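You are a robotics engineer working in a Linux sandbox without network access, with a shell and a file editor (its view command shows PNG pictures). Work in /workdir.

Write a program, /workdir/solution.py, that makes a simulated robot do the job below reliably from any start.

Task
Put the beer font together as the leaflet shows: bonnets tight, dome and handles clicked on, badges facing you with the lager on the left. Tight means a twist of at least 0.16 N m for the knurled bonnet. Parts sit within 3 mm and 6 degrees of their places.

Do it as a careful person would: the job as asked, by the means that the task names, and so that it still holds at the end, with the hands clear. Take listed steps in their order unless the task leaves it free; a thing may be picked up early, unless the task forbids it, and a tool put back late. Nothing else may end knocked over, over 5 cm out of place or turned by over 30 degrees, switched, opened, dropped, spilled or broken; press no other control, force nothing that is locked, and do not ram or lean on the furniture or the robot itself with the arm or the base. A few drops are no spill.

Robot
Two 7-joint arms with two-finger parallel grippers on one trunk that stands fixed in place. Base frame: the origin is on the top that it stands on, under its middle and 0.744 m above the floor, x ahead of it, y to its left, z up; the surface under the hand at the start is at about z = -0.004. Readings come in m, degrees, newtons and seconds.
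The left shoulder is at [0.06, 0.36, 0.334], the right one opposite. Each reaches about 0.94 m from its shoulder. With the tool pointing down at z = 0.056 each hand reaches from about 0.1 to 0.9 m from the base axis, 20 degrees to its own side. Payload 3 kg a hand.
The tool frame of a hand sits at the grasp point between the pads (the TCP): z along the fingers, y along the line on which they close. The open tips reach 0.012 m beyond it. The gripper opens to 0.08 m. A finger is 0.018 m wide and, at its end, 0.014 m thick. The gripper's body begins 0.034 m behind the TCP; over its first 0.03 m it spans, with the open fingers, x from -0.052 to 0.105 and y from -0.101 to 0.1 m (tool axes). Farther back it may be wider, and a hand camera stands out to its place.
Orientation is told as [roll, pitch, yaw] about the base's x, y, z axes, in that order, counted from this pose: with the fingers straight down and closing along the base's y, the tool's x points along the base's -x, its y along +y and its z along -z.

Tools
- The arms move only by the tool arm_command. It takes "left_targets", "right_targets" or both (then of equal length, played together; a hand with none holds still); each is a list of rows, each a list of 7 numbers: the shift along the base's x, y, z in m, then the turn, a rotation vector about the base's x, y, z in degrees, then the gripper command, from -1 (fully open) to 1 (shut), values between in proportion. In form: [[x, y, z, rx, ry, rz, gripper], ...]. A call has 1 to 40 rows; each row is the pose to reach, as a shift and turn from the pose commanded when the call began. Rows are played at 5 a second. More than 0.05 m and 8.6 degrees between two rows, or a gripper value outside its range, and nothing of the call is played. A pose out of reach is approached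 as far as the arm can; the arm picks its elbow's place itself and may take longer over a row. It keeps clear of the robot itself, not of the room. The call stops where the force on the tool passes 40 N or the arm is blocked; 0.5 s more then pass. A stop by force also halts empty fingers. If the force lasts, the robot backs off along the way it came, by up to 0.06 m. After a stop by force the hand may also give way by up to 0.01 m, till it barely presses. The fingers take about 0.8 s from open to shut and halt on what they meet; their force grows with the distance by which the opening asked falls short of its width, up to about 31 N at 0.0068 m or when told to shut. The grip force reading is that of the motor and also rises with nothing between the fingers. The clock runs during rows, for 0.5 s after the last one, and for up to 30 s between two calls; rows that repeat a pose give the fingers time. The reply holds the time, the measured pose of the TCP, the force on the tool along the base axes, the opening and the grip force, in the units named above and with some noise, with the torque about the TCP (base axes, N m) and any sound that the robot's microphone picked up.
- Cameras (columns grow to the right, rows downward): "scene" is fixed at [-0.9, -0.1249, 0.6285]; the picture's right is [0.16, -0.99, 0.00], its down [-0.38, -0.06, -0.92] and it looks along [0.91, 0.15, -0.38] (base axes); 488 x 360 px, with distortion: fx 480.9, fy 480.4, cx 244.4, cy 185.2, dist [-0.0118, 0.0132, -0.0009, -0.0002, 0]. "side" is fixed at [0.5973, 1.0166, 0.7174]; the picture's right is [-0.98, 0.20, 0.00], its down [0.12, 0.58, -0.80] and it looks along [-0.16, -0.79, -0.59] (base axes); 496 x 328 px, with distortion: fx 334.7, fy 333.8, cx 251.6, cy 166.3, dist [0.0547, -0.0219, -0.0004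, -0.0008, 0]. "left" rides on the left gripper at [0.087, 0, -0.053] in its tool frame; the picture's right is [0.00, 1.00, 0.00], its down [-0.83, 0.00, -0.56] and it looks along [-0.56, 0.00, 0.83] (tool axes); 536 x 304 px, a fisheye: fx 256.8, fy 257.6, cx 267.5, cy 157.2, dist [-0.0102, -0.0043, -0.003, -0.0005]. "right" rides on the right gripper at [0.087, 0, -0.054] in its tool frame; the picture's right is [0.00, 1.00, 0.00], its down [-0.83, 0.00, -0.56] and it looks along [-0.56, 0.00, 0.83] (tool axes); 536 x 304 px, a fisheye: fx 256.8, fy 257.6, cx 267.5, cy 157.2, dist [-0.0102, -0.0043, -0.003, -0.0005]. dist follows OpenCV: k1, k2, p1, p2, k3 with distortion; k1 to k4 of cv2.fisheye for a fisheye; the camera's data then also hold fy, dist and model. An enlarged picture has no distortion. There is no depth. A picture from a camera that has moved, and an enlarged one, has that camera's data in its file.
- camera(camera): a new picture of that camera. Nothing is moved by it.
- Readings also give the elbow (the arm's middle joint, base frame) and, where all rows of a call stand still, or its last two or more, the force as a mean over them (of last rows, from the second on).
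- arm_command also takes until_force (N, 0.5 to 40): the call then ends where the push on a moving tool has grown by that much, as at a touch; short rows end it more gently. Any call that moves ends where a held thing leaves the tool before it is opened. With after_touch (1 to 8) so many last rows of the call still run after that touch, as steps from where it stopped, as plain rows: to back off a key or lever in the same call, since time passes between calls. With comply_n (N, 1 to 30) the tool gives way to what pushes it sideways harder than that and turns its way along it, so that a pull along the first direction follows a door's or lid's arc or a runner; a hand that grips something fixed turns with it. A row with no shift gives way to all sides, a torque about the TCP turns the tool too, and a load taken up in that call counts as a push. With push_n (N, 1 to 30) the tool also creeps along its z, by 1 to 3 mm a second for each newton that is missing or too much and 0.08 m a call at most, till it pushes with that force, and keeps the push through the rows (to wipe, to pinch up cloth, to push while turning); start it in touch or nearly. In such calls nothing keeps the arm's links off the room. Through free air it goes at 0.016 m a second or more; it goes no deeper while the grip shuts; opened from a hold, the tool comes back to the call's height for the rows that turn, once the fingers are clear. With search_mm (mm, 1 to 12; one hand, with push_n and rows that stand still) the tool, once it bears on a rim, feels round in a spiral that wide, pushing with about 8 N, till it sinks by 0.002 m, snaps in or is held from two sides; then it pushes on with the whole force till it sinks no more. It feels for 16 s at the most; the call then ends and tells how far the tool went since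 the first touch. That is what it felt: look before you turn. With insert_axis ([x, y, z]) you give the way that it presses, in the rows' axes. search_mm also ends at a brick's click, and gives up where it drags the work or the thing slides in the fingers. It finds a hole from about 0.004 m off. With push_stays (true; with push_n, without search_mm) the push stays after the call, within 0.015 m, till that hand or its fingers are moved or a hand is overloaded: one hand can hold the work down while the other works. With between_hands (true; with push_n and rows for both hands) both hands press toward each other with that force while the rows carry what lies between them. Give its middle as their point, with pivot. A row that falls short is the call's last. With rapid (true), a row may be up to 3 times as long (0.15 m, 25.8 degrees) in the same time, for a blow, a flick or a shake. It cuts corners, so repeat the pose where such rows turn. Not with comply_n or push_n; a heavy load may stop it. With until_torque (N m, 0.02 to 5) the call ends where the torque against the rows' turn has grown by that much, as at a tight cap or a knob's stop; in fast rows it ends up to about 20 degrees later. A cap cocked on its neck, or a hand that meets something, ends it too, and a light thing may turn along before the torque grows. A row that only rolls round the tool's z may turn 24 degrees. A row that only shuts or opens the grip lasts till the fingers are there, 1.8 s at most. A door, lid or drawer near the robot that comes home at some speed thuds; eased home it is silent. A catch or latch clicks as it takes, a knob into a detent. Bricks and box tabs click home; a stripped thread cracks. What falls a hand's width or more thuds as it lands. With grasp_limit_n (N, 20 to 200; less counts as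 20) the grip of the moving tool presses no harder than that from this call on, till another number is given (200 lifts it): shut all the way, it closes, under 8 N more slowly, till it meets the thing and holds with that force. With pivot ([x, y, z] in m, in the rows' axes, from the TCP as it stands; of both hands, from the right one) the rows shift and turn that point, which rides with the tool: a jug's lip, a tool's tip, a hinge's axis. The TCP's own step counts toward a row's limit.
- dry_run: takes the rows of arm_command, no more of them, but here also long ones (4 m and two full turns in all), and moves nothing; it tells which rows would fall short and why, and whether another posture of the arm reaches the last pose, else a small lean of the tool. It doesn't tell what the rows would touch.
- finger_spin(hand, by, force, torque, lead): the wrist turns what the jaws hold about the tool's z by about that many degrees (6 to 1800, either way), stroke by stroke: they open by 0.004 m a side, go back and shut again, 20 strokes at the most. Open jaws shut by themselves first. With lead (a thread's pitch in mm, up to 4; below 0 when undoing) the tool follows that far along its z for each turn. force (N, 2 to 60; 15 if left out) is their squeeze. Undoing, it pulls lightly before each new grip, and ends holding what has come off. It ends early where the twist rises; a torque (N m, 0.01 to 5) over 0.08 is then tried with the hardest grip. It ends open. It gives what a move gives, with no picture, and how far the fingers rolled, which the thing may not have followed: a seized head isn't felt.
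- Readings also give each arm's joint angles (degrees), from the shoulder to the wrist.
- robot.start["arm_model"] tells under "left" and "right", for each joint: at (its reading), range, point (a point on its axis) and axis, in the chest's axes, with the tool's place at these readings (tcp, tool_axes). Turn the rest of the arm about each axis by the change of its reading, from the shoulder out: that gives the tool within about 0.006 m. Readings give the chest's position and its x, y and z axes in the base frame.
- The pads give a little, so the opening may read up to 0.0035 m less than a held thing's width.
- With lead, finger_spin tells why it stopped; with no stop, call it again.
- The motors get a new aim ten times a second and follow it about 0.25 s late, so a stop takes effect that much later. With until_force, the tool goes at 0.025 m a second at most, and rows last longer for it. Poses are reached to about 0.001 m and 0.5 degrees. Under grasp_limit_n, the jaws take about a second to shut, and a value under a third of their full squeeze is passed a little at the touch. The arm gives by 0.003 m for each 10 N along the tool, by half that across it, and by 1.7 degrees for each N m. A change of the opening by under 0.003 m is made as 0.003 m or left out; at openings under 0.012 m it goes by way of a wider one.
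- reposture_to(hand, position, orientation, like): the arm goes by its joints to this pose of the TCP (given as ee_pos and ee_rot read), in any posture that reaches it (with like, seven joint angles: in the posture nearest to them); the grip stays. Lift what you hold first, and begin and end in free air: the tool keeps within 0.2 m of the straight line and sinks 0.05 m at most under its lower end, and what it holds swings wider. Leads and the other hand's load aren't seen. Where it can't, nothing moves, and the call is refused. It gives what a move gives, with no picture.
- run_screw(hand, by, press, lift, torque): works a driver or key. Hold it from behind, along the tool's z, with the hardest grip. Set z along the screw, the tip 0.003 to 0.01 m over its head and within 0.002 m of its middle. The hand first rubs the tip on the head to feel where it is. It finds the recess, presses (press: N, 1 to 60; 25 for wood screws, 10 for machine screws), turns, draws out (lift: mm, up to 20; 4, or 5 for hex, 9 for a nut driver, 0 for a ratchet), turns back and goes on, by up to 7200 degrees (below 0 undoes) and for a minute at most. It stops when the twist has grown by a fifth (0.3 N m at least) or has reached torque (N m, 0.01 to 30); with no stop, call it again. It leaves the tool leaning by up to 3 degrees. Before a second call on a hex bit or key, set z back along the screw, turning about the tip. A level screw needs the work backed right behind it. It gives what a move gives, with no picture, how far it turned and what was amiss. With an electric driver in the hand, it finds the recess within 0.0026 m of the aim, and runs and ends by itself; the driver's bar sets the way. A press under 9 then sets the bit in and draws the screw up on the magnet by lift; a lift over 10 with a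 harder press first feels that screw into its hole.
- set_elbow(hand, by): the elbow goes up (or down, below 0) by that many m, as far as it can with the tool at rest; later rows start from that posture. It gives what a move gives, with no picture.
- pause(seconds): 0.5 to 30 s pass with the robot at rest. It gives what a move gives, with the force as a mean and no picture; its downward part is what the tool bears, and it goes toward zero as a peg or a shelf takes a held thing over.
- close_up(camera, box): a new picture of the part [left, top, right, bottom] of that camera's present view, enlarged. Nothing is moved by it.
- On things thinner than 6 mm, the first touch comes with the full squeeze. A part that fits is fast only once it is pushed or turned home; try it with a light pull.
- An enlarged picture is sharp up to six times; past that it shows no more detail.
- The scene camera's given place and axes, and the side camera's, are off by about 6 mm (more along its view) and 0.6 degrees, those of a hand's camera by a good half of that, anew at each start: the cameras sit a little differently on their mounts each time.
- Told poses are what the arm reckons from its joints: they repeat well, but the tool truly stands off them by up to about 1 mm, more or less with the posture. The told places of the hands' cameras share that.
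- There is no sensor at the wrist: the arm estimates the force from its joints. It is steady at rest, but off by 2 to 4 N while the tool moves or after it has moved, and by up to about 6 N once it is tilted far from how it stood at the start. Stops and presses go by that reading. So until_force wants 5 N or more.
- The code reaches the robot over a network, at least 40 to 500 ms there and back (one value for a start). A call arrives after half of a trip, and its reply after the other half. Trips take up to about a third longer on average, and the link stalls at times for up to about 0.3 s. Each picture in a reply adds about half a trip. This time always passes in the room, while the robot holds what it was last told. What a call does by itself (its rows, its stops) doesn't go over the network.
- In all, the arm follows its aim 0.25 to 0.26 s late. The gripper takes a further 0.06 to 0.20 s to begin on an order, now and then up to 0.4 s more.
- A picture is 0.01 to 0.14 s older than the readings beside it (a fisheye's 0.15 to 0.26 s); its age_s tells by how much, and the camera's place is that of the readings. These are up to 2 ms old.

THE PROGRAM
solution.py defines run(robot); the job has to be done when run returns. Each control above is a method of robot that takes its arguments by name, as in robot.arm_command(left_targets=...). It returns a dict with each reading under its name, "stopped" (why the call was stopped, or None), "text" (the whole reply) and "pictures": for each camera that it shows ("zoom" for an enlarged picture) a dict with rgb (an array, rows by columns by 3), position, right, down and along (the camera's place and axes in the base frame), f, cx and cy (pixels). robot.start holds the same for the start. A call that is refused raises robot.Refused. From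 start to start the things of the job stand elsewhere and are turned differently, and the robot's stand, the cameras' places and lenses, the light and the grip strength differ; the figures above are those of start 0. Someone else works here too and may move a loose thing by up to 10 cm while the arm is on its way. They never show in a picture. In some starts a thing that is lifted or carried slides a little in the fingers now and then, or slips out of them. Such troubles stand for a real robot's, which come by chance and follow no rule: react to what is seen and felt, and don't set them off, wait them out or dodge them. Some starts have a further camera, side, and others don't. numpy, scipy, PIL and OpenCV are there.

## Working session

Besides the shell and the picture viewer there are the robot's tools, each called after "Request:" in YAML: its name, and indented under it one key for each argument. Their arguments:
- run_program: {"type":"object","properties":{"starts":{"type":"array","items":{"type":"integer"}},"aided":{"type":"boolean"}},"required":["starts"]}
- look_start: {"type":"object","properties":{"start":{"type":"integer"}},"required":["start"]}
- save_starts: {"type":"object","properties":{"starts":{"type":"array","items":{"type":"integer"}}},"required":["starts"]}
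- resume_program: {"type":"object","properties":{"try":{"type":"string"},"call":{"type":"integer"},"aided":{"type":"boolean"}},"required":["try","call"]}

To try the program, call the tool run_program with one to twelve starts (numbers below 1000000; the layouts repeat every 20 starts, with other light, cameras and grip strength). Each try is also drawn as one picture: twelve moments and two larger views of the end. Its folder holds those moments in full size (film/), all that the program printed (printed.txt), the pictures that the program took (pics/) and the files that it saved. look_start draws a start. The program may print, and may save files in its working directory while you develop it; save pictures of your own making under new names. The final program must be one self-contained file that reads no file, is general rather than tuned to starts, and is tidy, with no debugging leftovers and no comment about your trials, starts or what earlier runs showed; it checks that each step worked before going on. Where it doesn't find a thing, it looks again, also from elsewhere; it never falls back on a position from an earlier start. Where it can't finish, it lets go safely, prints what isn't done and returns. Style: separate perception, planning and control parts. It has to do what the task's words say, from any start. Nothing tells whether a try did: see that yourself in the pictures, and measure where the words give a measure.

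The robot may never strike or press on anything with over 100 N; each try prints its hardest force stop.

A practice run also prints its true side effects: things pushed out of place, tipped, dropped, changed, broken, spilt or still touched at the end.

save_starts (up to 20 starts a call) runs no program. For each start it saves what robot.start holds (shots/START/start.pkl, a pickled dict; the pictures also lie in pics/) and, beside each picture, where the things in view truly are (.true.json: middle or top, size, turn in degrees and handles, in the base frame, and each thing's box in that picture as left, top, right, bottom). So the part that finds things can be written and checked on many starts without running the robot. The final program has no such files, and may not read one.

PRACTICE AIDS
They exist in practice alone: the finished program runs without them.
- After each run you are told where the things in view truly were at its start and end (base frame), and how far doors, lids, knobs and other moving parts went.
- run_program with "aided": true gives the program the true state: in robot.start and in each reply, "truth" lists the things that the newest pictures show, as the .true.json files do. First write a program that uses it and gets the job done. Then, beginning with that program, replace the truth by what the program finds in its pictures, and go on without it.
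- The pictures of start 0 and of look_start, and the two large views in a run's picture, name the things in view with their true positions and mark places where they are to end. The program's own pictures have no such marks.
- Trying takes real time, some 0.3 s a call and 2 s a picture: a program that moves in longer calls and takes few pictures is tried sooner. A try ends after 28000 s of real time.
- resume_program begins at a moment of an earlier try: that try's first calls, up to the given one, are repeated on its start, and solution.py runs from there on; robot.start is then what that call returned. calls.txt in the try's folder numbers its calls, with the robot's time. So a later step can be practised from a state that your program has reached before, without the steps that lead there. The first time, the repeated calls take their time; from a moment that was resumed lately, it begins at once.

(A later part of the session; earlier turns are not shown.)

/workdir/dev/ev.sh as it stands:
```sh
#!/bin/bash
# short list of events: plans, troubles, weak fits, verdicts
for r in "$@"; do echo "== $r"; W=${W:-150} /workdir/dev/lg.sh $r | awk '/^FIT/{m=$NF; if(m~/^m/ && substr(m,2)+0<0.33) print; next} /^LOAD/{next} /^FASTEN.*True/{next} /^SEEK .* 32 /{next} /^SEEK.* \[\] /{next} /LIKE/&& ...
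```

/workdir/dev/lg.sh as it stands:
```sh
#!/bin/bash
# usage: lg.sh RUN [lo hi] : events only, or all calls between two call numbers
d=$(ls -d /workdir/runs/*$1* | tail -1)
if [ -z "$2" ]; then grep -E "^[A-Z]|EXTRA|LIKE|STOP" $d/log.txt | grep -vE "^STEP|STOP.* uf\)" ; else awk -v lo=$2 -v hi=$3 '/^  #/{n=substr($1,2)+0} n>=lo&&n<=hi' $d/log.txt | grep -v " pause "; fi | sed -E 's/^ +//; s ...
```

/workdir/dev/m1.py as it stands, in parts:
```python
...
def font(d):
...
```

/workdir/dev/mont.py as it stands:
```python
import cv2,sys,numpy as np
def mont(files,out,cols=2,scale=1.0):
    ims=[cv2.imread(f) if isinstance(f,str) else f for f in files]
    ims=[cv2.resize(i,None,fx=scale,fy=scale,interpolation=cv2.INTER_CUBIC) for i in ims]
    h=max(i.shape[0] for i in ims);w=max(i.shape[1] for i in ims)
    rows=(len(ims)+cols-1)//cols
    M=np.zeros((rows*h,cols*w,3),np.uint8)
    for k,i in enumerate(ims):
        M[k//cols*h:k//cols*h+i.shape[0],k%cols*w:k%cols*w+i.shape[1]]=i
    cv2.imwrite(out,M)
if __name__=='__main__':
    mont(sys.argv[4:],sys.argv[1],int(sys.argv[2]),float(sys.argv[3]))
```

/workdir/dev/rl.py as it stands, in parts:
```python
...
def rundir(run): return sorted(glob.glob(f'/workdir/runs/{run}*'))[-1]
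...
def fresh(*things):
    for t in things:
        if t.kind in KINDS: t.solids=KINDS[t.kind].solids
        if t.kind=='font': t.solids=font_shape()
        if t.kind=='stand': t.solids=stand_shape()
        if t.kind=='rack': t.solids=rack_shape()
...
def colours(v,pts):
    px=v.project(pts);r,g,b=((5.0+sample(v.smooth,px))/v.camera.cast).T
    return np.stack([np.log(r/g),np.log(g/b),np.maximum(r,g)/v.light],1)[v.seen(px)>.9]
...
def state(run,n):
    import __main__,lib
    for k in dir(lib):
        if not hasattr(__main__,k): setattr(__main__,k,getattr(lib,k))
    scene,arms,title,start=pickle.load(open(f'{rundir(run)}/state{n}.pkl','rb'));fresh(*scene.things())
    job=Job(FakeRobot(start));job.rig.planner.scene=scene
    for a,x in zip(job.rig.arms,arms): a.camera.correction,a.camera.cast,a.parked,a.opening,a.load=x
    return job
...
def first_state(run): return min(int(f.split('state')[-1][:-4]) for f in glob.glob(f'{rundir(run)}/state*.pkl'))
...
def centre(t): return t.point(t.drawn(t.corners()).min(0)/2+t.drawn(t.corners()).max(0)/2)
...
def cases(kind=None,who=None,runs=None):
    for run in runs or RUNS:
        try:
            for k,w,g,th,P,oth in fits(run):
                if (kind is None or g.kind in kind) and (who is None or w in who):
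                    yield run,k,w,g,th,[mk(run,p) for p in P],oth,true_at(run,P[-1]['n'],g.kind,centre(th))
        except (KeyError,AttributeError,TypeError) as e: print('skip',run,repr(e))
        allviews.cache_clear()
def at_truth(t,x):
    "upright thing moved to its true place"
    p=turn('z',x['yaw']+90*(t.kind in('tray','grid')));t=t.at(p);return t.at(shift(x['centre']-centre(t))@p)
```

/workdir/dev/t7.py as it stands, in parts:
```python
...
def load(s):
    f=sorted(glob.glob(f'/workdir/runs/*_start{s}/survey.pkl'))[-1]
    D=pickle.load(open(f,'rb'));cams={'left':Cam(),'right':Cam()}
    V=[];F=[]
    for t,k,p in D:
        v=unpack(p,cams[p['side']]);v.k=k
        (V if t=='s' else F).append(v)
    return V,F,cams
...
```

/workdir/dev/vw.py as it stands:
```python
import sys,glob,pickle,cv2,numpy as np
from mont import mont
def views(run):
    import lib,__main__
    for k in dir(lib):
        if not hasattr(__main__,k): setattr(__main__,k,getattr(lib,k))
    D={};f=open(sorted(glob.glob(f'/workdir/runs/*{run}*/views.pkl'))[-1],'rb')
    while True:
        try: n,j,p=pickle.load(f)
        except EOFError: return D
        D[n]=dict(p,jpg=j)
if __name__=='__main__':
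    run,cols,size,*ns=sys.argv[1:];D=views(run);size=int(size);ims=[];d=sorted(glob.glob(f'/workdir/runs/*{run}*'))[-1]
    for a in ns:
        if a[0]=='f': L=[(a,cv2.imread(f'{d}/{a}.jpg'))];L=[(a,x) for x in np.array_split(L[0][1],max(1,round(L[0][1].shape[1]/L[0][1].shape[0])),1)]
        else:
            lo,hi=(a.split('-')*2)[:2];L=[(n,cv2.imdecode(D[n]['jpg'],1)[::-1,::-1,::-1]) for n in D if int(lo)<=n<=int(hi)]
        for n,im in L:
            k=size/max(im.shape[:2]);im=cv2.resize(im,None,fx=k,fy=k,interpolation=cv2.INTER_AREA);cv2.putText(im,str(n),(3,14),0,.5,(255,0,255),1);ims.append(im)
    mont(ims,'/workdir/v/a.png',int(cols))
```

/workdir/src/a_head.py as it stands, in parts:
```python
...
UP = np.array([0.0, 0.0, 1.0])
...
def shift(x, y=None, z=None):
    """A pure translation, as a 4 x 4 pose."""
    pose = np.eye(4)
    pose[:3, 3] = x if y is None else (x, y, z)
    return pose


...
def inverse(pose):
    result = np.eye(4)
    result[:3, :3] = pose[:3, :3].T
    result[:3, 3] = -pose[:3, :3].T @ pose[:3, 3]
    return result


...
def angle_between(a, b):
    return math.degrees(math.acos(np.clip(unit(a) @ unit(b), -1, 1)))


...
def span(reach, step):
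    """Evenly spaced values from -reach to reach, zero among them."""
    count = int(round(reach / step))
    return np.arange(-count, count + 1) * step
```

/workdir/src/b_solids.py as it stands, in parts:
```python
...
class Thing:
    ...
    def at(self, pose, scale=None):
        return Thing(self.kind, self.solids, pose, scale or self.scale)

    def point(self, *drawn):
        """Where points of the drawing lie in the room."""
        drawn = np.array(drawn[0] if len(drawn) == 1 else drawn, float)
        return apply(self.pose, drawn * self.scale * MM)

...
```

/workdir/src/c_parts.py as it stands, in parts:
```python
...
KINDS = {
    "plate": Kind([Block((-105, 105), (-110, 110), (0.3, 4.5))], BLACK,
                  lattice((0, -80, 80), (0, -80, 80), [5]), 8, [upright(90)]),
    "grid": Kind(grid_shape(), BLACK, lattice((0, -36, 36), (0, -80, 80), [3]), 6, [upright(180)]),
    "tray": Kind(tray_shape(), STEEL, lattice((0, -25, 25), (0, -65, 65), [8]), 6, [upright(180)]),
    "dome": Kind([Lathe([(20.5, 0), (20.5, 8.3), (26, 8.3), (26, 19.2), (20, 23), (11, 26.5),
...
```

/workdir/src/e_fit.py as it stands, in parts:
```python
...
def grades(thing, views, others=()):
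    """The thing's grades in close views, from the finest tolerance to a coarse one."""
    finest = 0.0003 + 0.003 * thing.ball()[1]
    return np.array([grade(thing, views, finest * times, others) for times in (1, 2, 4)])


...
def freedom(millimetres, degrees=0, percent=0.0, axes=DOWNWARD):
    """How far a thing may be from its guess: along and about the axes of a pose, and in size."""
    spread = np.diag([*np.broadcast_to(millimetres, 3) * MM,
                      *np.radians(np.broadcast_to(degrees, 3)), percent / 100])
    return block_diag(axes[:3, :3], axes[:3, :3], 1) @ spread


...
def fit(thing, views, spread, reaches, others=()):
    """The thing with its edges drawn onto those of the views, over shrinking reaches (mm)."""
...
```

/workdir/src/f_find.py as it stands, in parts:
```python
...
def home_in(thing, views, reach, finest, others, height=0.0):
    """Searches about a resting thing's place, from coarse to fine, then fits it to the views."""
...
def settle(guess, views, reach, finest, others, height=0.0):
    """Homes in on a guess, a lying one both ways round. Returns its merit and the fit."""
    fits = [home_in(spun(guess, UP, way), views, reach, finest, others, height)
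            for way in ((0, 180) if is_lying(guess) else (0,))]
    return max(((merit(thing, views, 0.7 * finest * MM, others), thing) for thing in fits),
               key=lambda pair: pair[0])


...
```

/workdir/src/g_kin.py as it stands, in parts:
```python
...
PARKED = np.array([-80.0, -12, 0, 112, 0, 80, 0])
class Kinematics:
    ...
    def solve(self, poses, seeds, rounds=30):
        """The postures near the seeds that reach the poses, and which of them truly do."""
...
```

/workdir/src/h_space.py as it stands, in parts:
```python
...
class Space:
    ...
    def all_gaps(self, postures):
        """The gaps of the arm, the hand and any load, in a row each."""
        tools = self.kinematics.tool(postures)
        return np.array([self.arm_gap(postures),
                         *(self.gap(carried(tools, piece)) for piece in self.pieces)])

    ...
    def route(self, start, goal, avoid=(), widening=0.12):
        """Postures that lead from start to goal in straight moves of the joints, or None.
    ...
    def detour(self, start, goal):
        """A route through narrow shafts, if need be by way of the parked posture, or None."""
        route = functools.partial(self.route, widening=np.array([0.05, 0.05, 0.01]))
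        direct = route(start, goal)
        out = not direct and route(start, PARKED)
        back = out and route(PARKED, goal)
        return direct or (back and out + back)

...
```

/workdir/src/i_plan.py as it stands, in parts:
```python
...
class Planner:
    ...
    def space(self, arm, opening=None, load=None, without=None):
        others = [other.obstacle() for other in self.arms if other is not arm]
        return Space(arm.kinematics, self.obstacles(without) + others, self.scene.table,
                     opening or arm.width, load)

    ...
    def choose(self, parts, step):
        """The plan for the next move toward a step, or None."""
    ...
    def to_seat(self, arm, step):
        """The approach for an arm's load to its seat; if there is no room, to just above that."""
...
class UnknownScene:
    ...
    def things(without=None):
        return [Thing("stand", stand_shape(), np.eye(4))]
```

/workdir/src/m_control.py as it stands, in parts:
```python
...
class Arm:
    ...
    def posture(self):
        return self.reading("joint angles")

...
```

Request:
run_program:
  starts: [17,19,20,21]
  aided: true

```text
start 17: the program ran to its end; ended at 1207 s after 607 calls; force stops 0; side effects: none; picture: runs/030_start17/film.png
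truly, at the start (base frame, m): steel drip tray middle [0.169, 0.171, 0.01], turned -55.0 degrees; black drip grid middle [0.221, -0.377, 0.008], turned -106.0 degrees; red seat seal middle [0.435, 0.118, 0.002], turned 134.0 degrees; white piston middle [0.462, -0.247, 0.024], turned -109.0 degrees; yellow lager badge middle [0.334, -0.332, 0.039], turned -86.0 degrees; red seat seal middle [0.113, -0.086, 0.002], turned -172.0 degrees; white piston middle [0.354, -0.527, 0.024], turned 153.0 degrees; green cider badge middle [0.341, -0.44, 0.039], turned -86.0 degrees; knurled bonnet middle [0.339, 0.052, 0.005], turned -98.0 degrees; black tap handle middle [0.367, -0.281, 0.02], turned -6.0 degrees; knurled bonnet middle [0.366, 0.137, 0.005], turned 10.0 degrees; black tap handle middle [0.462, -0.345, 0.015], turned 43.0 degrees; copper dome cap middle [0.331, 0.271, 0.012], turned -46.0 degrees; font leaflet middle [0.573, 0.25, 0.13], turned -86.0 degrees
truly, at the end (base frame, m): steel drip tray middle [0.27, -0.12, 0.016], turned 94.0 degrees; black drip grid middle [0.269, -0.12, 0.032], turned 94.0 degrees; red seat seal middle [0.297, -0.051, 0.203], turned 110.0 degrees; white piston middle [0.306, -0.185, 0.235], turned 10.0 degrees; yellow lager badge middle [0.378, -0.047, 0.256], turned -86.0 degrees; red seat seal middle [0.306, -0.185, 0.203], turned -145.0 degrees; white piston middle [0.298, -0.051, 0.235], turned -100.0 degrees; green cider badge middle [0.387, -0.181, 0.256], turned -87.0 degrees; knurled bonnet middle [0.306, -0.185, 0.224], turned -74.0 degrees; black tap handle middle [0.306, -0.185, 0.281], turned -91.0 degrees; knurled bonnet middle [0.297, -0.051, 0.224], turned 136.0 degrees; black tap handle middle [0.298, -0.051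, 0.281], turned 88.0 degrees; copper dome cap middle [0.382, -0.113, 0.257], turned -62.0 degrees
drip tray: done
drip grid: done
left seal: done
left piston: done
left bonnet: done
right seal: done
right piston: done
right bonnet: done
dome: done
lager badge: done
cider badge: done
left handle: done
right handle: done
The font is put together.

start 19: the program ran to its end; ended at 1108 s after 602 calls; force stops 0; side effects: none; picture: runs/030_start19/film.png
truly, at the start (base frame, m): steel drip tray middle [0.299, 0.411, 0.003], turned 179.0 degrees; black drip grid middle [0.157, -0.124, 0.001], turned -23.0 degrees; red seat seal middle [0.487, -0.097, -0.005], turned -14.0 degrees; white piston middle [0.434, -0.309, 0.027], turned 143.0 degrees; yellow lager badge middle [0.35, -0.151, 0.031], turned -95.0 degrees; red seat seal middle [0.516, 0.023, -0.005], turned 36.0 degrees; white piston middle [0.519, -0.04, 0.017], turned -84.0 degrees; green cider badge middle [0.341, -0.253, 0.031], turned -95.0 degrees; knurled bonnet middle [0.283, 0.221, -0.001], turned -10.0 degrees; black tap handle middle [0.477, -0.162, 0.008], turned 67.0 degrees; knurled bonnet middle [0.446, 0.268, -0.001], turned -16.0 degrees; black tap handle middle [0.504, -0.291, 0.003], turned 137.0 degrees; copper dome cap middle [0.358, 0.292, 0.005], turned 118.0 degrees; pillar candle middle [0.945, -0.183, 0.155], turned 85.0 degrees; pillar candle middle [0.956, -0.053, 0.162], turned 85.0 degrees; font leaflet middle [0.654, 0.387, 0.118], turned -98.0 degrees
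truly, at the end (base frame, m): steel drip tray middle [0.318, 0.07, 0.009], turned 85.0 degrees; black drip grid middle [0.319, 0.07, 0.025], turned 85.0 degrees; white piston middle [0.354, 0.132, 0.218], turned -165.0 degrees; yellow lager badge middle [0.431, 0.126, 0.238], turned -95.0 degrees; red seat seal middle [0.343, 0.005, 0.187], turned -123.0 degrees; white piston middle [0.344, 0.005, 0.217], turned 149.0 degrees; green cider badge middle [0.42, -0.002, 0.238], turned -95.0 degrees; knurled bonnet middle [0.354, 0.132, 0.207], turned -40.0 degrees; black tap handle middle [0.344, 0.005, 0.262], turned 142.0 degrees; knurled bonnet middle [0.343, 0.005, 0.207], turned 62.0 degrees; black tap handle middle [0.355, 0.133, 0.262], turned 144.0 degrees; copper dome cap middle [0.426, 0.062, 0.239], turned -179.0 degrees
drip tray: the left arm finds no way
drip tray: done
drip grid: done
left seal: done
left piston: done
left bonnet: done
right seal: done
right piston: done
right bonnet: done
dome: the dome is not where it was
dome: done
lager badge: done
cider badge: done
left handle: done
right handle: done
The font is put together.

start 20: the program crashed; ended at 1073 s after 619 calls; force stops 0; side effects: none; picture: runs/030_start20/film.png
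truly, at the start (base frame, m): steel drip tray middle [0.437, 0.467, 0.008], turned 157.0 degrees; black drip grid middle [-0.059, 0.15, 0.006], turned -170.0 degrees; red seat seal middle [0.198, 0.075, 0.0], turned 0.0 degrees; white piston middle [0.336, -0.084, 0.021], turned -158.0 degrees; yellow lager badge middle [0.135, -0.001, 0.035], turned -139.0 degrees; red seat seal middle [0.379, 0.264, 0.0], turned 91.0 degrees; white piston middle [0.122, -0.078, 0.031], turned 108.0 degrees; green cider badge middle [0.059, -0.066, 0.035], turned -139.0 degrees; knurled bonnet middle [0.473, 0.035, 0.003], turned -125.0 degrees; black tap handle middle [0.212, -0.089, 0.013], turned 16.0 degrees; knurled bonnet middle [0.547, 0.021, 0.003], turned -35.0 degrees; black tap handle middle [0.149, -0.197, 0.008], turned 105.0 degrees; copper dome cap middle [0.602, 0.298, 0.01], turned 168.0 degrees; pillar candle middle [0.637, -0.354, 0.172], turned 41.0 degrees; pillar candle middle [0.539, -0.439, 0.164], turned 41.0 degrees
truly, at the end (base frame, m): steel drip tray middle [0.493, 0.335, 0.008], turned 90.0 degrees; black drip grid middle [-0.059, 0.15, 0.006], turned -170.0 degrees; red seat seal middle [0.198, 0.075, 0.0], turned 0.0 degrees; white piston middle [0.336, -0.084, 0.021], turned -158.0 degrees; yellow lager badge middle [0.135, -0.001, 0.035], turned -139.0 degrees; red seat seal middle [0.379, 0.264, 0.0], turned 91.0 degrees; white piston middle [0.122, -0.078, 0.031], turned 108.0 degrees; green cider badge middle [0.059, -0.066, 0.035], turned -139.0 degrees; knurled bonnet middle [0.473, 0.035, 0.003], turned -125.0 degrees; black tap handle middle [0.212, -0.089, 0.013], turned 16.0 degrees; knurled bonnet middle [0.547, 0.021, 0.003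], turned -35.0 degrees; black tap handle middle [0.149, -0.197, 0.008], turned 105.0 degrees; copper dome cap middle [0.602, 0.298, 0.01], turned 168.0 degrees
 was
drip tray: the tray is not where it was
solution.py:815: RuntimeWarning: Mean of empty slice.
  middle = points.mean(0)
  ret = um.true_divide(
Traceback (most recent call last):
  File "solution.py", line 2733, in run
    try: _run(S)
         ~~~~^^^
  File "solution.py", line 2612, in run
    Job(robot).run()
    ~~~~~~~~~~~~~~^^
  File "solution.py", line 2599, in run
    if self.do(step):
       ~~~~~~~^^^^^^
  File "solution.py", line 2717, in do
    return d0(self,step)
  File "solution.py", line 2586, in do
    if self.attempt(step):
       ~~~~~~~~~~~~^^^^^^
  File "solution.py", line 2565, in attempt
    parts = self.parts_for(step)
  File "solution.py", line 2543, in parts_for
    self.scout.find(part.kind, part.ball()[0])
    ~~~~~~~~~~~~~~~^^^^^^^^^^^^^^^^^^^^^^^^^^^
  File "solution.py", line 2243, in find
    found = sorted(found + search(), key=lambda pair: -pair[0])
                           ~~~~~~^^
  File "solution.py", line 2227, in seek_around
    return scene.seek(name, views, 1, scene.spots(KINDS[name].grain, place, radius), True)
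           ~~~~~~~~~~^^^^^^^^^^^^^^^^^^^^^^^^^^^^^^^^^^^^^^^^^^^^^^^^^^^^^^^^^^^^^^^^^^^^^
  File "solution.py", line 2676, in seek
    try: r=s0(self,name,views,*a,**k)
           ~~^^^^^^^^^^^^^^^^^^^^^^^^
  File "solution.py", line 1118, in seek
    for guess in sweep(name, rests, self.font.scale, views, spots, 3 + 3 * count)]
                 ~~~~~^^^^^^^^^^^^^^^^^^^^^^^^^^^^^^^^^^^^^^^^^^^^^^^^^^^^^^^^^^^
  File "solution.py", line 846, in sweep
    likely = spots[tint_share(views, spots + height, kind.colour) > 0.34]
                   ~~~~~~~~~~^^^^^^^^^^^^^^^^^^^^^^^^^^^^^^^^^^^^
  File "solution.py", line 816, in tint_share
    radius = length(points - middle).max() + 0.01
             ~~~~~~~~~~~~~~~~~~~~~~~~~~~^^
ValueError: zero-size array to reduction operation maximum which has no identity

start 21: the program ran to its end; ended at 1125 s after 585 calls; force stops 0; side effects: none; picture: runs/030_start21/film.png
truly, at the start (base frame, m): steel drip tray middle [0.173, 0.13, 0.008], turned 39.0 degrees; black drip grid middle [0.141, -0.191, 0.006], turned -77.0 degrees; red seat seal middle [0.315, -0.163, 0.0], turned -138.0 degrees; white piston middle [0.244, -0.33, 0.021], turned -67.0 degrees; yellow lager badge middle [0.339, -0.252, 0.035], turned -89.0 degrees; red seat seal middle [0.35, 0.136, 0.0], turned 55.0 degrees; white piston middle [0.38, -0.288, 0.031], turned 22.0 degrees; green cider badge middle [0.341, -0.354, 0.035], turned -89.0 degrees; knurled bonnet middle [0.397, 0.141, 0.003], turned -150.0 degrees; black tap handle middle [0.444, -0.155, 0.008], turned 123.0 degrees; knurled bonnet middle [0.426, 0.213, 0.003], turned -95.0 degrees; black tap handle middle [0.496, -0.315, 0.008], turned -77.0 degrees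; copper dome cap middle [0.246, 0.325, 0.01], turned -54.0 degrees; font leaflet middle [0.587, 0.245, 0.133], turned -94.0 degrees
truly, at the end (base frame, m): steel drip tray middle [0.285, -0.033, 0.014], turned -89.0 degrees; black drip grid middle [0.285, -0.033, 0.029], turned 91.0 degrees; white piston middle [0.317, -0.097, 0.22], turned 172.0 degrees; yellow lager badge middle [0.391, 0.031, 0.24], turned -89.0 degrees; red seat seal middle [0.315, 0.03, 0.19], turned 95.0 degrees; white piston middle [0.316, 0.03, 0.22], turned -14.0 degrees; green cider badge middle [0.393, -0.095, 0.24], turned -89.0 degrees; knurled bonnet middle [0.317, -0.096, 0.209], turned 111.0 degrees; black tap handle middle [0.317, -0.097, 0.263], turned 16.0 degrees; knurled bonnet middle [0.315, 0.03, 0.209], turned -20.0 degrees; black tap handle middle [0.316, 0.03, 0.263], turned 97.0 degrees; copper dome cap middle [0.393, -0.032, 0.241], turned 17.0 degrees
drip tray: done
drip grid: done
left seal: done
left piston: done
left bonnet: done
right seal: done
right piston: done
right bonnet: done
dome: done
lager badge: done
cider badge: done
left handle: done
right handle: the handle lies otherwise than it seemed
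right handle: done
The font is put together.
```

```bash
cd /workdir; dev/ev.sh 030_start20 | cut -c1-140 | head -70; for r in 17 19 21; do dev/ev.sh 030_start$r | grep -v "^ENTER.*True\|^SEEN.*True\|^CHOOSE" | cut -c1-140; done
```

```text
== 030_start20
SHIFT tray 6.3863097095737675 (left,(-0.0),[0.49,0.33,-0.])
CHOOSE @66 drip tray (left,tilt,0,-0.0,0.19,0.017) 7s
CHOOSE @93 drip tray (right,tilt,0,-0.0,1.3,0.017) 3s
SETBACK the right arm finds no way
SHIFT tray 6.615008592252879 (left,(-0.0),[0.43,0.39,-0.])
CHOOSE @125 drip tray (right,tilt,0,-0.0,2.46,0.017) 6s
SETBACK the right arm finds no way
SHIFT tray 9.067549933212115 (left,(-0.0),[0.43,0.39,-0.])
CHOOSE @153 drip tray (right,tilt,0,-0.0,1.34,0.017) 7s
SETBACK the right arm finds no way
SHIFT tray 9.13395582165085 (left,(-0.0),[0.43,0.39,-0.])
CHOOSE @181 drip tray (right,tilt,0,-0.0,3.33,0.017) 7s
SETBACK the right arm finds no way
SHIFT tray 11.581225481265896 (left,(-0.0),[0.43,0.39,-0.])
CHOOSE @208 drip tray (right,tilt,0,-0.0,1.63,0.017) 8s
SETBACK the tray lies otherwise than it seemed
SHIFT tray 11.587958732015725 (left,(-0.0),[0.43,0.39,-0.])
CHOOSE @217 drip tray (left,tilt,0,-0.0,0.22,0.017) 8s
FIT21 inspect tray [-3.29 -0.8 3.77] [1.34 0.01 -0.] s1.000 g0.01>0.24 m0.21
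SETBACK the tray is not where it was
SEEK tray 8 [(0.2,[491.0,334.0,7.0],1.0)] 4s
SEEK tray 24 [(0.24,[494.0,335.0,7.0],1.0)] 12s
SEEK tray 8 [(0.19,[491.0,334.0,9.0],1.0)] 3s
SEEK tray 8 [(0.16,[493.0,340.0,14.0],1.0)] 3s
SHIFT tray 11.554432557225889 (left,(-0.0),[0.43,0.39,-0.])
CHOOSE @311 drip tray (right,tilt,0,-0.0,1.67,0.017) 8s
#324 r 8x[-1.1,-0.1,-36.0] uf=7 [449.8,334.9,23.9] F [-1.3,-0.8,-0.3] w 17.6 0.0  EXTRA {right hand out of reach,approached as far as the ar
SETBACK the fingers meet something
SHIFT tray 11.552212149774059 (left,(-0.0),[0.43,0.39,-0.])
CHOOSE @325 drip tray (left,tilt,0,-0.0,0.18,0.017) 7s
FIT23 inspect tray [-3.18 -3.68 3.13] [-0.58 -0.37 0.18] s1.000 g0.01>0.21 m0.22
SETBACK the tray is not where it was
SEEK tray 8 [(0.15,[491.0,334.0,7.0],1.0)] 4s
SEEK tray 24 [(0.18,[494.0,334.0,8.0],1.0)] 11s
SEEK tray 8 [(0.17,[492.0,334.0,9.0],1.0)] 3s
SEEK tray 8 [(0.17,[491.0,333.0,7.0],1.0)] 3s
SEEK tray 8 [(0.24,[416.0,246.0,6.0],1.0)] 4s
SHIFT tray 12.534566499623082 (left,(-0.0),[0.43,0.39,-0.])
CHOOSE @430 drip tray (left,tilt,0,-0.0,1.16,0.017) 9s
FIT24 inspect tray [-8.58 18.93 -4.42] [-0.02 -0.01 0.48] s1.000 g-0.01>0.06 m0.08
SETBACK the tray is not where it was
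SEEK tray 8 [(0.16,[494.0,335.0,6.0],1.0)] 4s
SEEK tray 24 [(0.19,[494.0,334.0,5.0],1.0)] 12s
SEEK tray 8 [(0.17,[492.0,334.0,9.0],1.0)] 3s
SEEK tray 8 [(0.18,[415.0,246.0,5.0],1.0)] 4s
SEEK tray 8 [(0.17,[491.0,333.0,7.0],1.0)] 3s
SEEK tray 8 [(0.06,[433.0,310.0,13.0],1.0)] 3s
SEEK tray 8 [(0.13,[567.0,-9.0,1.0],1.0)] 4s
SEEK tray 8 [(0.05,[406.0,22.0,8.0],1.0)] 4s
SEEK tray 8 [(0.08,[198.0,351.0,12.0],1.0)] 4s
SEEK tray 8 [(0.1,[90.0,69.0,1.0],1.0)] 4s
SEEK tray 8 [(0.08,[299.0,-300.0,4.0],1.0)] 3s
SEEK tray 8 [(0.08,[198.0,-326.0,11.0],1.0)] 2s
== 030_start17
REFUSED reposture_to left [78. -23. 9. 164. 76. 3. 65.] [0.17 -0.04 0.26] it found no way there; nothing moved
SHIFT grid 8.896844548246943 (right,(-0.0),[0.16,0.15,-0.])
FIT18 seen_on_seat seal [3.91 0.66 2.44] [0.43 -6.21 -0.02] s1.000 g0.04>0.14 m0.14
FIT20 check_load piston [0.42 -0.49 -0.24] [-0.24 -0.79 -0.07] s1.005 g0.29>0.39 m0.32
FIT22 check_load piston [0.45 -0.21 0.18] [0.22 -0.14 0.06] s1.009 g0.26>0.40 m0.30
FIT33 seen_on_seat seal [6.22 -0.1 -0.18] [0.19 -4.04 -0.04] s1.000 g0.06>0.19 m0.19
#392 finge l by=1800 force=15 torque=0.3 lead=1.5 [306.5,-184.7,234.5] F [-0.5,-0.5,2.1] w 55.4 0.0  EXTRA {strokes: 9}
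FIT62 check_load handle [0.62 0.49 0.29] [-0.14 0.69 -0.51] s1.011 g0.14>0.27 m0.25
#532 r 3x[0.0,0.0,0.0] push_n=10 search_mm=4 insert_axis=[0,0,-1] [289.7,-47.8,288.1] F [8.8,1.9,3.3] w 24.8 23.9  EXTRA {the right tool wen
SHIFT handle 12.472079804109212 (right,(5.333333333333333),[0.52,-0.2,0.01])
REFUSED reposture_to right [-16. 6. 22. 143. -2. 34. -74.] [0.52 -0.31 0.14] it found no way there; nothing moved
== 030_start19
SETBACK the left arm finds no way
#133 r 3x[0.0,0.0,0.0] push_n=10 search_mm=4 insert_axis=[0,0,-1] [274.0,75.0,19.6] F [0.3,2.2,-0.3] w 3.0 24.6  STOP row 3 (right hand): it
#177 r 3x[0.0,0.0,0.0] push_n=10 search_mm=4 insert_axis=[0,0,-1] [312.9,69.6,35.1] F [-0.4,1.4,1.1] w 15.3 25.2  STOP row 3 (right hand): i
FIT14 seen_on_seat grid [-0.11 1.03 0.22] [0.18 0.47 0.04] s1.000 g-0.04>0.26 m0.26
FIT18 check_load seal [-0.13 0.65 -0.35] [0. 0.17 -0.] s0.998 g0.25>0.31 m0.26
FIT19 seen_on_seat seal [0.32 -0.06 -0.71] [-0.33 3.94 -0.] s1.000 g0.08>0.18 m0.18
#282 finge r by=1800 force=15 torque=0.3 lead=1.5 [354.0,132.4,218.0] F [-0.2,0.7,-1.1] w 52.8 0.0  EXTRA {strokes: 6}
SHIFT seal 6.87346118563384 (left,3.75,[0.22,-0.12,-0.01])
FIT45 inspect dome [1.81 1. 0.45] [-0.07 -0.1 0.07] s1.000 g-0.00>0.01 m0.01
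SETBACK the dome is not where it was
SEEK dome 8 [(0.53,[378.0,219.0,5.0],1.0)] 2s
FIT49 check_load dome [0.09 0.11 -0.46] [-0.28 -0.16 -0.] s1.008 g0.28>0.28 m0.24
== 030_start21
#102 r 3x[0.0,0.0,0.0] push_n=10 search_mm=4 insert_axis=[0,0,-1] [239.9,-32.3,23.0] F [3.0,1.4,-2.1] w 3.0 28.8  STOP row 3 (right hand): i
#150 l 3x[0.0,0.0,0.0] push_n=10 search_mm=4 insert_axis=[0,0,-1] [280.5,-33.7,38.2] F [-0.6,-0.2,2.0] w 15.3 28.9  STOP row 3 (left hand): 
FIT10 seen_on_seat grid [0.54 -0.44 0.04] [0.06 -0.1 -0.07] s1.000 g0.05>0.19 m0.19
FIT14 check_load seal [-0.21 0.18 0.2] [-0. -0.03 -0.] s0.986 g0.24>0.39 m0.31
#254 finge l by=1800 force=15 torque=0.3 lead=1.5 [315.2,29.4,223.4] F [-1.1,-1.1,-0.2] w 51.3 0.0  EXTRA {strokes: 6}
SHIFT seal 7.650834642007073 (right,1.875,[0.19,0.18,-0.])
#359 finge l by=1800 force=15 torque=0.3 lead=1.5 [317.2,-96.8,217.2] F [-1.3,-1.7,-1.1] w 51.3 0.0  EXTRA {strokes: 6}
#471 l 3x[0.0,0.0,0.0] push_n=10 search_mm=4 insert_axis=[0,0,-1] [392.5,-93.5,262.5] F [-1.2,-2.5,1.3] w 8.1 29.7  STOP row 3 (left hand): 
SHIFT handle 12.511865921845512 (right,(5.666666666666667),[0.53,-0.09,0.01])
FIT63 check_load handle [-0.34 0.08 0.8] [-0.07 0.94 0.08] s0.986 g0.21>0.29 m0.32
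SETBACK the handle lies otherwise than it seemed
#573 r 3x[0.0,0.0,0.0] push_n=10 search_mm=4 insert_axis=[0,0,-1] [321.6,-97.2,283.3] F [-2.7,-3.1,5.9] w 24.6 29.0  STOP row 3 (right hand)
```

View /workdir/runs/030_start21/film.png

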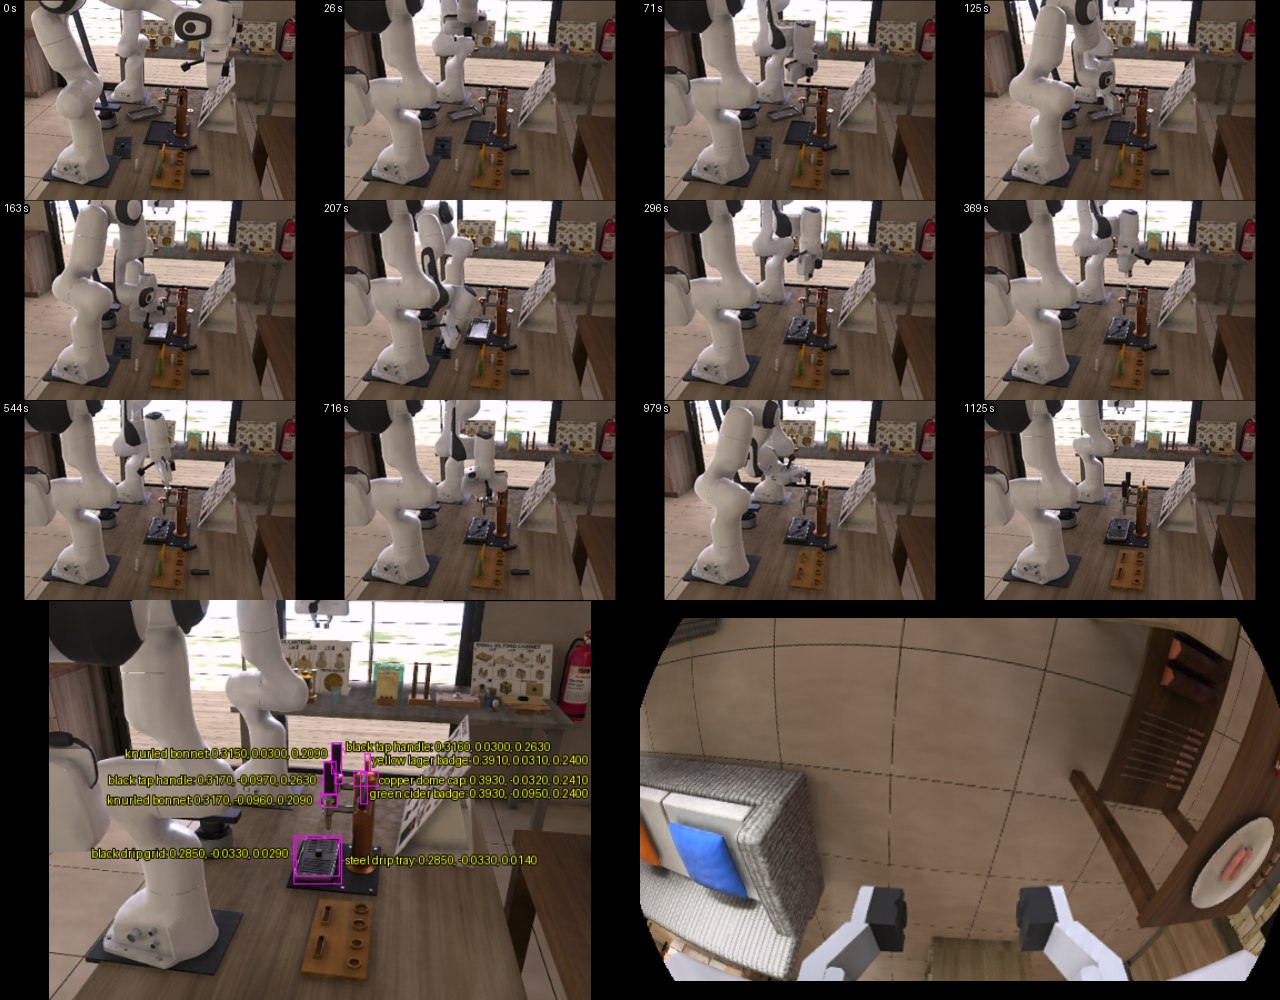

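```bash
cd /workdir; W=170 dev/lg.sh 030_start20 93 126 | cut -c1-170;  dev/lg.sh 030_start20 | grep "^FIT\|^SEEK" | head -32| cut -c1-130; cd dev; python vw.py 030_start20 4 300 f4 f21
```

```text
#93 l 4x[0.0,0.0,40.0] [532.2,329.5,87.1] F [-1.3,2.0,-2.8] w 17.9 0.0  
CHOOSE @93 drip tray ('right','tilt',0,-0.0,1.3,0.017) 3s
#94 r 3x[0.0,0.0,0.0] [146.5,-847.4,467.6] F [-3.6,-1.9,-3.3] w 17.0 0.0  
#95 repos l [317.5,819.4,363.5] F [-0.2,0.5,0.5] w 17.9 0.0 [-64,-5,5,120,-4,65,-19]  
#96 repos l [146.3,847.6,467.8] F [-1.3,1.4,-0.2] w 17.9 0.0 [-80,-12,0,112,0,80,0]  
#97 repos r [660.6,-476.4,499.8] F [-1.0,-2.2,-1.4] w 17.0 0.1 [-3,11,-11,80,7,90,-15]  
#98 repos r [677.4,-80.4,499.6] F [-1.4,-2.0,-0.4] w 17.0 0.0 [35,29,-20,54,12,99,-24]  
#99 repos r [445.5,330.7,102.0] F [-3.1,-0.7,-1.4] w 17.0 0.0 [70,66,-19,50,19,66,-36]  
#103 r 5x[0.6,-0.7,-49.8] uf=12 [447.1,329.7,52.7] F [-4.3,-0.6,0.6] w 17.0 0.0  
FIT4 inspect tray [-2.32 -2.08 0.05] [-0.19 0.28 -0.27] s1.000 g-0.04>0.46 m0.51
#107 r 1x[2.2,2.3,0.1] [449.2,331.7,52.2] F [-1.2,0.2,-1.0] w 17.0 0.0  
#108 r 8x[-0.1,-0.2,-36.0] uf=7 [448.9,332.0,16.7] F [-0.6,-1.7,0.5] w 17.0 0.1  
#109 r 3x[0.0,0.0,0.0] grasp_limit_n=200 [449.0,332.2,17.0] F [-1.6,-2.6,0.4] w 2.6 43.9  
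#110 r 4x[0.1,0.2,35.0] [449.1,331.5,51.1] F [-2.2,-0.7,-3.8] w 2.6 43.9  
#111 r 4x[0.1,0.2,40.0] [449.1,331.6,91.7] F [-0.7,0.2,-4.6] w 2.6 43.9  
FIT5 check_load tray [0.13 0.01 0.38] [-0.13 -0.16 0.13] s0.998 g0.31>0.28 m0.38
LOAD T[-1. -1.8 0.9] tilt 1/1
SETBACK the right arm finds no way
FIT6 check_load tray [0.35 -0.33 0.44] [-0.53 0.04 0.07] s1.007 g0.29>0.43 m0.40
LOAD T[-1.4 -1.4 1.4] tilt 1/1
#117 repos r [447.7,332.3,86.7] F [-1.4,2.9,-2.9] w 2.6 44.6 [69,68,-17,48,17,66,-35]  
#118 r 4x[0.0,0.1,-39.6] uf=12 [448.1,332.6,47.6] F [-1.8,-0.9,-2.2] w 2.6 44.3  
FIT7 check_load tray [0.17 0.14 0.28] [-0.26 0.32 0.] s1.007 g0.30>0.44 m0.46
LOAD T[-1.1 -1.2 1.5] tilt 1/1
#122 r 12x[0.0,0.0,-35.5] uf=7 [448.6,333.8,16.9] F [-1.3,-1.0,-2.1] w 2.6 43.9  STOP row 12 (right uf) 
#123 r 3x[0.0,0.0,0.0] [448.3,332.7,16.7] F [-1.3,0.6,-0.2] w 17.6 0.1  
#124 r 4x[-0.6,-0.9,34.8] [446.8,331.9,51.5] F [-0.3,-0.9,-1.9] w 17.6 0.0  
#125 r 4x[0.0,0.0,40.0] [447.2,331.4,92.0] F [-1.0,0.3,-0.2] w 17.6 0.1  
SHIFT tray 6.615008592252879 ('left',(-0.0),([0.43,0.39,-0.]))
CHOOSE @125 drip tray ('right','tilt',0,-0.0,2.46,0.017) 6s
#126 r 3x[0.0,0.0,0.0] [447.3,331.4,91.8] F [-1.0,0.3,-0.2] w 17.6 0.0  
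SEEK grid 32 [(0.44,[-60.0,150.0,4.0],1.0)] 28s
SEEK tray 32 [(0.34,[437.0,467.0,7.0],1.0)] 29s
SEEK dome 32 [(0.6,[602.0,297.0,9.0],1.0)] 5s
SEEK lager badge 32 [(0.57,[136.0,-1.0,34.0],1.0)] 8s
SEEK cider badge 32 [(0.46,[59.0,-67.0,33.0],1.0)] 7s
SEEK seal 32 [(0.79,[379.0,264.0,0.0],1.0),(0.77,[198.0,74.0,-0.0],1.0)] 4s
SEEK bonnet 32 [(0.56,[547.0,21.0,3.0],1.0),(0.51,[473.0,35.0,3.0],1.0)] 7s
SEEK piston 32 [(0.61,[336.0,-84.0,21.0],1.0),(0.58,[123.0,-78.0,30.0],1.0)] 31s
SEEK handle 32 [(0.47,[212.0,-90.0,11.0],-0.08),(0.39,[149.0,-197.0,7.0],0.04)] 12s
FIT1 inspect tray [-0.47 -1.48 1.62] [1.33 -0.37 -0.19] s1.000 g0.11>0.38 m0.46
FIT2 check_load tray [0.39 -0.47 -0.98] [1.51 -0.21 0.38] s0.994 g0.14>0.46 m0.45
FIT3 check_load tray [-0.1 0.17 -0.05] [-0.19 0.11 -0.64] s0.997 g0.31>0.44 m0.48
FIT4 inspect tray [-2.32 -2.08 0.05] [-0.19 0.28 -0.27] s1.000 g-0.04>0.46 m0.51
FIT5 check_load tray [0.13 0.01 0.38] [-0.13 -0.16 0.13] s0.998 g0.31>0.28 m0.38
FIT6 check_load tray [0.35 -0.33 0.44] [-0.53 0.04 0.07] s1.007 g0.29>0.43 m0.40
FIT7 check_load tray [0.17 0.14 0.28] [-0.26 0.32 0.] s1.007 g0.30>0.44 m0.46
FIT8 inspect tray [-1.34 0.64 0.45] [0.13 -0.04 -0.37] s1.000 g0.09>0.49 m0.52
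FIT9 check_load tray [-0.2 -0.06 -0.47] [0.31 0.12 0.07] s0.999 g0.42>0.45 m0.44
FIT10 check_load tray [0.01 -0.04 -0.03] [-0.23 -0.07 0.01] s0.999 g0.44>0.43 m0.43
FIT11 check_load tray [0.21 0.85 0.16] [0.16 0.03 -0.39] s0.999 g0.41>0.48 m0.46
FIT12 inspect tray [-2.34 -0.82 -0.49] [-0.99 -0.15 0.07] s1.000 g0.02>0.41 m0.44
FIT13 check_load tray [0.1 -0.25 0.82] [-0.72 -0.2 0.2] s1.004 g0.26>0.40 m0.39
FIT14 check_load tray [0.06 0.06 -0.05] [-0.11 0.01 -0.05] s1.003 g0.37>0.41 m0.39
FIT15 check_load tray [0.03 0.08 0.15] [-0.83 0.62 0.01] s1.006 g0.34>0.39 m0.47
FIT16 inspect tray [0.14 -0.19 0.07] [0.4 0.35 0.06] s1.000 g0.36>0.37 m0.41
FIT17 check_load tray [-0.17 -0.04 2.81] [0.25 -0.03 0.03] s0.994 g0.09>0.43 m0.45
FIT18 check_load tray [-0.02 0.02 0.2] [0.03 -0.05 0.01] s0.995 g0.29>0.42 m0.44
FIT19 check_load tray [0.09 0.28 0.16] [-0.04 -0.08 0.11] s0.997 g0.34>0.42 m0.43
FIT20 inspect tray [-2.72 -0.24 -0.06] [-0.77 0.55 0.28] s1.000 g0.12>0.30 m0.36
FIT21 inspect tray [-3.29 -0.8 3.77] [1.34 0.01 -0.] s1.000 g0.01>0.24 m0.21
SEEK tray 8 [(0.2,[491.0,334.0,7.0],1.0)] 4s
SEEK tray 24 [(0.24,[494.0,335.0,7.0],1.0)] 12s
```

View /workdir/v/a.png

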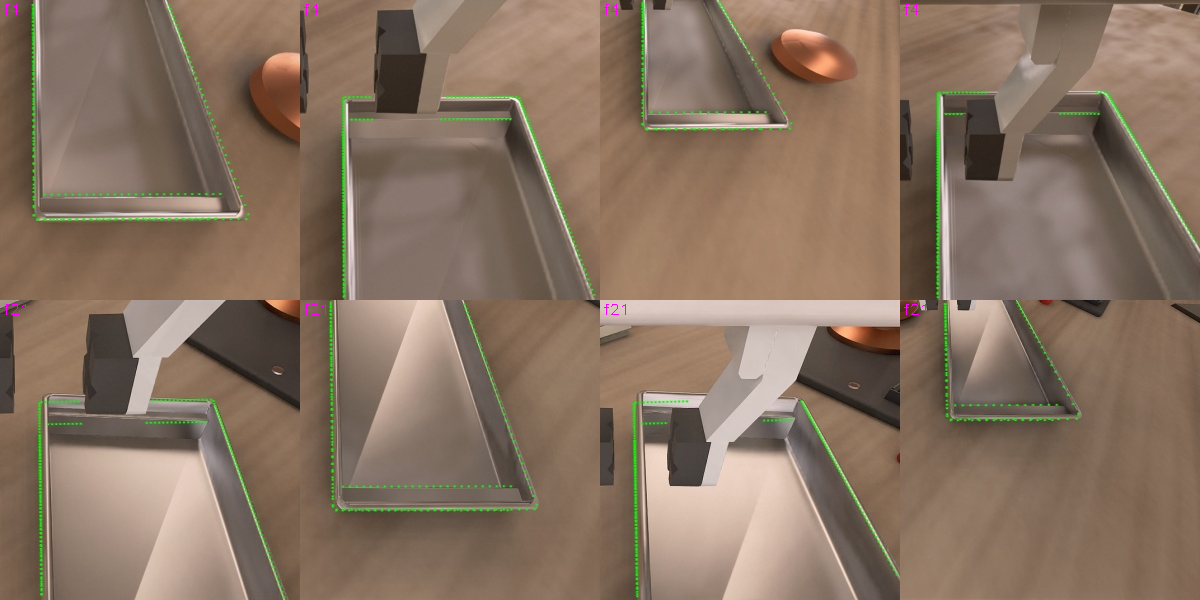

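```bash
cd /workdir/dev; cat > t34.py <<'E'
from rl import *
import sys,time
np.set_printoptions(suppress=True,precision=2)
for run,k,who,part,th,views,others,x in cases(['tray'],['inspect'],['030_start20']):
    if k not in (20,21,23): continue
    fits = [home_in(part, views, 0.003, 0.4, others)]
    fits += [settle(part.at(shift(rise * UP) @ part.pose), views, 4 * KINDS[part.kind].grain, 0.4,others)[1] for rise in span(0.005, 0.0025)]
    fits += [fit(at_truth(part,x),views,freedom((5, 5, 2), (1,1, 10)),(3,2,1.2,.7,.4),others)]
    fits += [fit(part,views,freedom((5, 5, 2), (1,1, 10)),(5,3,2,1.2,.7,.4),others)]
    fits += [fit(th,views,freedom((5, 5, 2), (1,1, 10)),(5,3,2,1.2,.7,.4),others)]
    print(k,'prior',(x['centre']-centre(part))*1e3,angle_between(part.axis,UP))
    for f in fits: print('  ',(x['centre']-centre(f))*1e3,round(angle_between(f.axis,UP),1),grades(f,views,others),grades(f,views[2:],others))
    c=np.vstack([colours(v,th.point(KINDS['tray'].probes)) for v in views]);print(np.percentile(c,[10,50,90],axis=0))
E
python t34.py; cat > t27.py <<'E'
from rl import *
import time,sys
np.set_printoptions(suppress=True,precision=1,linewidth=150)
run,n=sys.argv[1:3];j=state(run,first_state(run));S,step=pickle.load(open(rundir(run)+f'/scene{n}.pkl','rb'));fresh(*S.things());P=j.rig.planner;P.scene=S
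plan=P.choose([t for t in S.loose if t.kind==step.kind],step);arm=plan.arm;print(arm.side,plan.approach.posture,plan.stopover is not None)
arm.load=plan.part.at(inverse(plan.hold.grip));arm.readings[arm.side+'_width']=.0026;S.loose.remove(plan.part)
ap=P.to_seat(arm,step);print(ap.posture,ap.cost,ap.poses[0,:3,3]*1e3)
sp=P.space(arm,load=arm.load);a=arm.kinematics.solve(plan.approach.poses[4:],plan.approach.posture[None])[0][0]
print(sp.all_gaps(np.array([a,ap.posture]))*1e3,S.font.origin*1e3)
t=time.time();print(sp.route(a,ap.posture),time.time()-t)
t=time.time();print(sp.detour(a,ap.posture),time.time()-t)
t=time.time();print(sp.route(a,PARKED),sp.route(PARKED,ap.posture),time.time()-t)
E
python t27.py 030_start20 93;  python t27.py 030_start19 66
```

```text
20 prior [-0.32  1.52  0.98] 1.7184992775542212
   [-0.54 -1.2   0.92] 2.5 [0.36 0.46 0.52] [0.36 0.49 0.52]
   [-2.1  -1.16  6.69] 2.2 [0.19 0.23 0.3 ] [0.19 0.22 0.28]
   [-2.01 -1.21  3.5 ] 2.0 [0.29 0.38 0.43] [0.33 0.39 0.42]
   [-0.54 -1.2   0.91] 2.5 [0.36 0.46 0.52] [0.36 0.49 0.52]
   [-0.63 -1.23 -0.8 ] 2.7 [0.41 0.43 0.48] [0.37 0.41 0.46]
   [-2.48 -1.26 -4.76] 1.5 [0.16 0.18 0.26] [0.16 0.18 0.22]
   [-0.98 -1.22  1.12] 0.1 [0.48 0.47 0.5 ] [0.48 0.48 0.51]
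   [-0.63 -1.22  1.31] 1.9 [0.39 0.47 0.51] [0.43 0.5  0.5 ]
   [-0.54 -1.21  0.72] 2.8 [0.34 0.45 0.52] [0.34 0.48 0.51]
[[ 0.03 -0.04  0.67]
 [ 0.05  0.02  0.86]
 [ 0.09  0.09  0.98]]
21 prior [-0.54 -1.2   0.91] 2.507263746781942
   [3.3  2.21 1.46] 2.7 [0.18 0.17 0.26] [0.16 0.19 0.3 ]
   [3.72 2.25 6.62] 2.5 [0.21 0.25 0.35] [0.23 0.33 0.44]
   [0.4  2.13 4.62] 3.8 [0.21 0.29 0.4 ] [0.19 0.23 0.36]
   [3.3  2.21 1.46] 2.7 [0.18 0.17 0.26] [0.16 0.19 0.3 ]
   [ 3.08  2.19 -1.18] 2.8 [0.18 0.15 0.2 ] [0.18 0.18 0.24]
   [ 2.88  2.13 -3.65] 2.6 [0.17 0.15 0.19] [0.17 0.18 0.24]
   [1.08 1.96 0.69] 2.1 [0.3  0.37 0.46] [0.29 0.31 0.46]
   [1.93 2.3  3.76] 1.2 [0.3  0.46 0.48] [0.32 0.41 0.47]
   [3.42 2.27 8.  ] 4.6 [0.29 0.28 0.35] [0.34 0.34 0.41]
[[ 0.   -0.08  0.76]
 [ 0.03 -0.06  1.11]
 [ 0.04 -0.04  1.51]]
23 prior [-0.62 -1.16 -0.1 ] 1.794001258285754
   [2.97 2.   0.75] 1.4 [0.19 0.19 0.28] [0.18 0.2  0.32]
   [3.25 2.1  5.  ] 1.3 [0.21 0.25 0.34] [0.21 0.24 0.34]
   [3.12 2.07 2.89] 1.3 [0.22 0.31 0.42] [0.24 0.36 0.44]
   [3.03 1.98 0.39] 1.8 [0.18 0.18 0.25] [0.18 0.19 0.28]
   [ 2.68  2.46 -3.65] 1.3 [0.17 0.14 0.19] [0.18 0.19 0.24]
   [ 2.58  2.38 -5.16] 1.4 [0.16 0.14 0.18] [0.17 0.18 0.24]
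   [1.1  1.97 0.66] 2.0 [0.29 0.39 0.48] [0.3  0.32 0.47]
   [2.89 2.38 5.94] 3.8 [0.24 0.32 0.38] [0.24 0.34 0.42]
   [3.33 2.37 5.1 ] 1.5 [0.28 0.32 0.41] [0.22 0.27 0.4 ]
[[-0.01 -0.09  0.73]
 [ 0.   -0.07  1.15]
 [ 0.03 -0.04  1.59]]
right [ 70.7  65.7 -19.7  50.8  19.6  66.2 -35.9] False
[112.9  45.1 -40.5 111.2  44.8  40.8   4.2] 3.101174885667847 [235.7 219.2  53.3]
[[40.  13.8]
 [40.  23.7]
 [40.  26. ]] [338.4  99.9  -4.3]
None 3.1826117038726807
None 6.077215194702148
[array([ 70.9,  61.7, -20.4,  50.8,  19. ,  70.1, -35.7]), array([ 34. ,  29.2, -17.7,  53.7,  11.8,  98.8, -24.2]), array([ -3.2,  11.5, -11. ,  79. ,   7.1,  90.4, -15.5]), array([-80., -12.,   0., 112.,   0.,  80.,   0.])] None 2.94179368019104Traceback (most recent call last):
  File "/workdir/dev/t27.py", line 4, in <module>
    run,n=sys.argv[1:3];j=state(run,first_state(run));S,step=pickle.load(open(rundir(run)+f'/scene{n}.pkl','rb'));fresh(*S.things());P=j.rig.planner;P.scene=S
                                                                         ~~~~^^^^^^^^^^^^^^^^^^^^^^^^^^^^^^^^^^^
FileNotFoundError: [Errno 2] No such file or directory: '/workdir/runs/030_start19/scene66.pkl'
```

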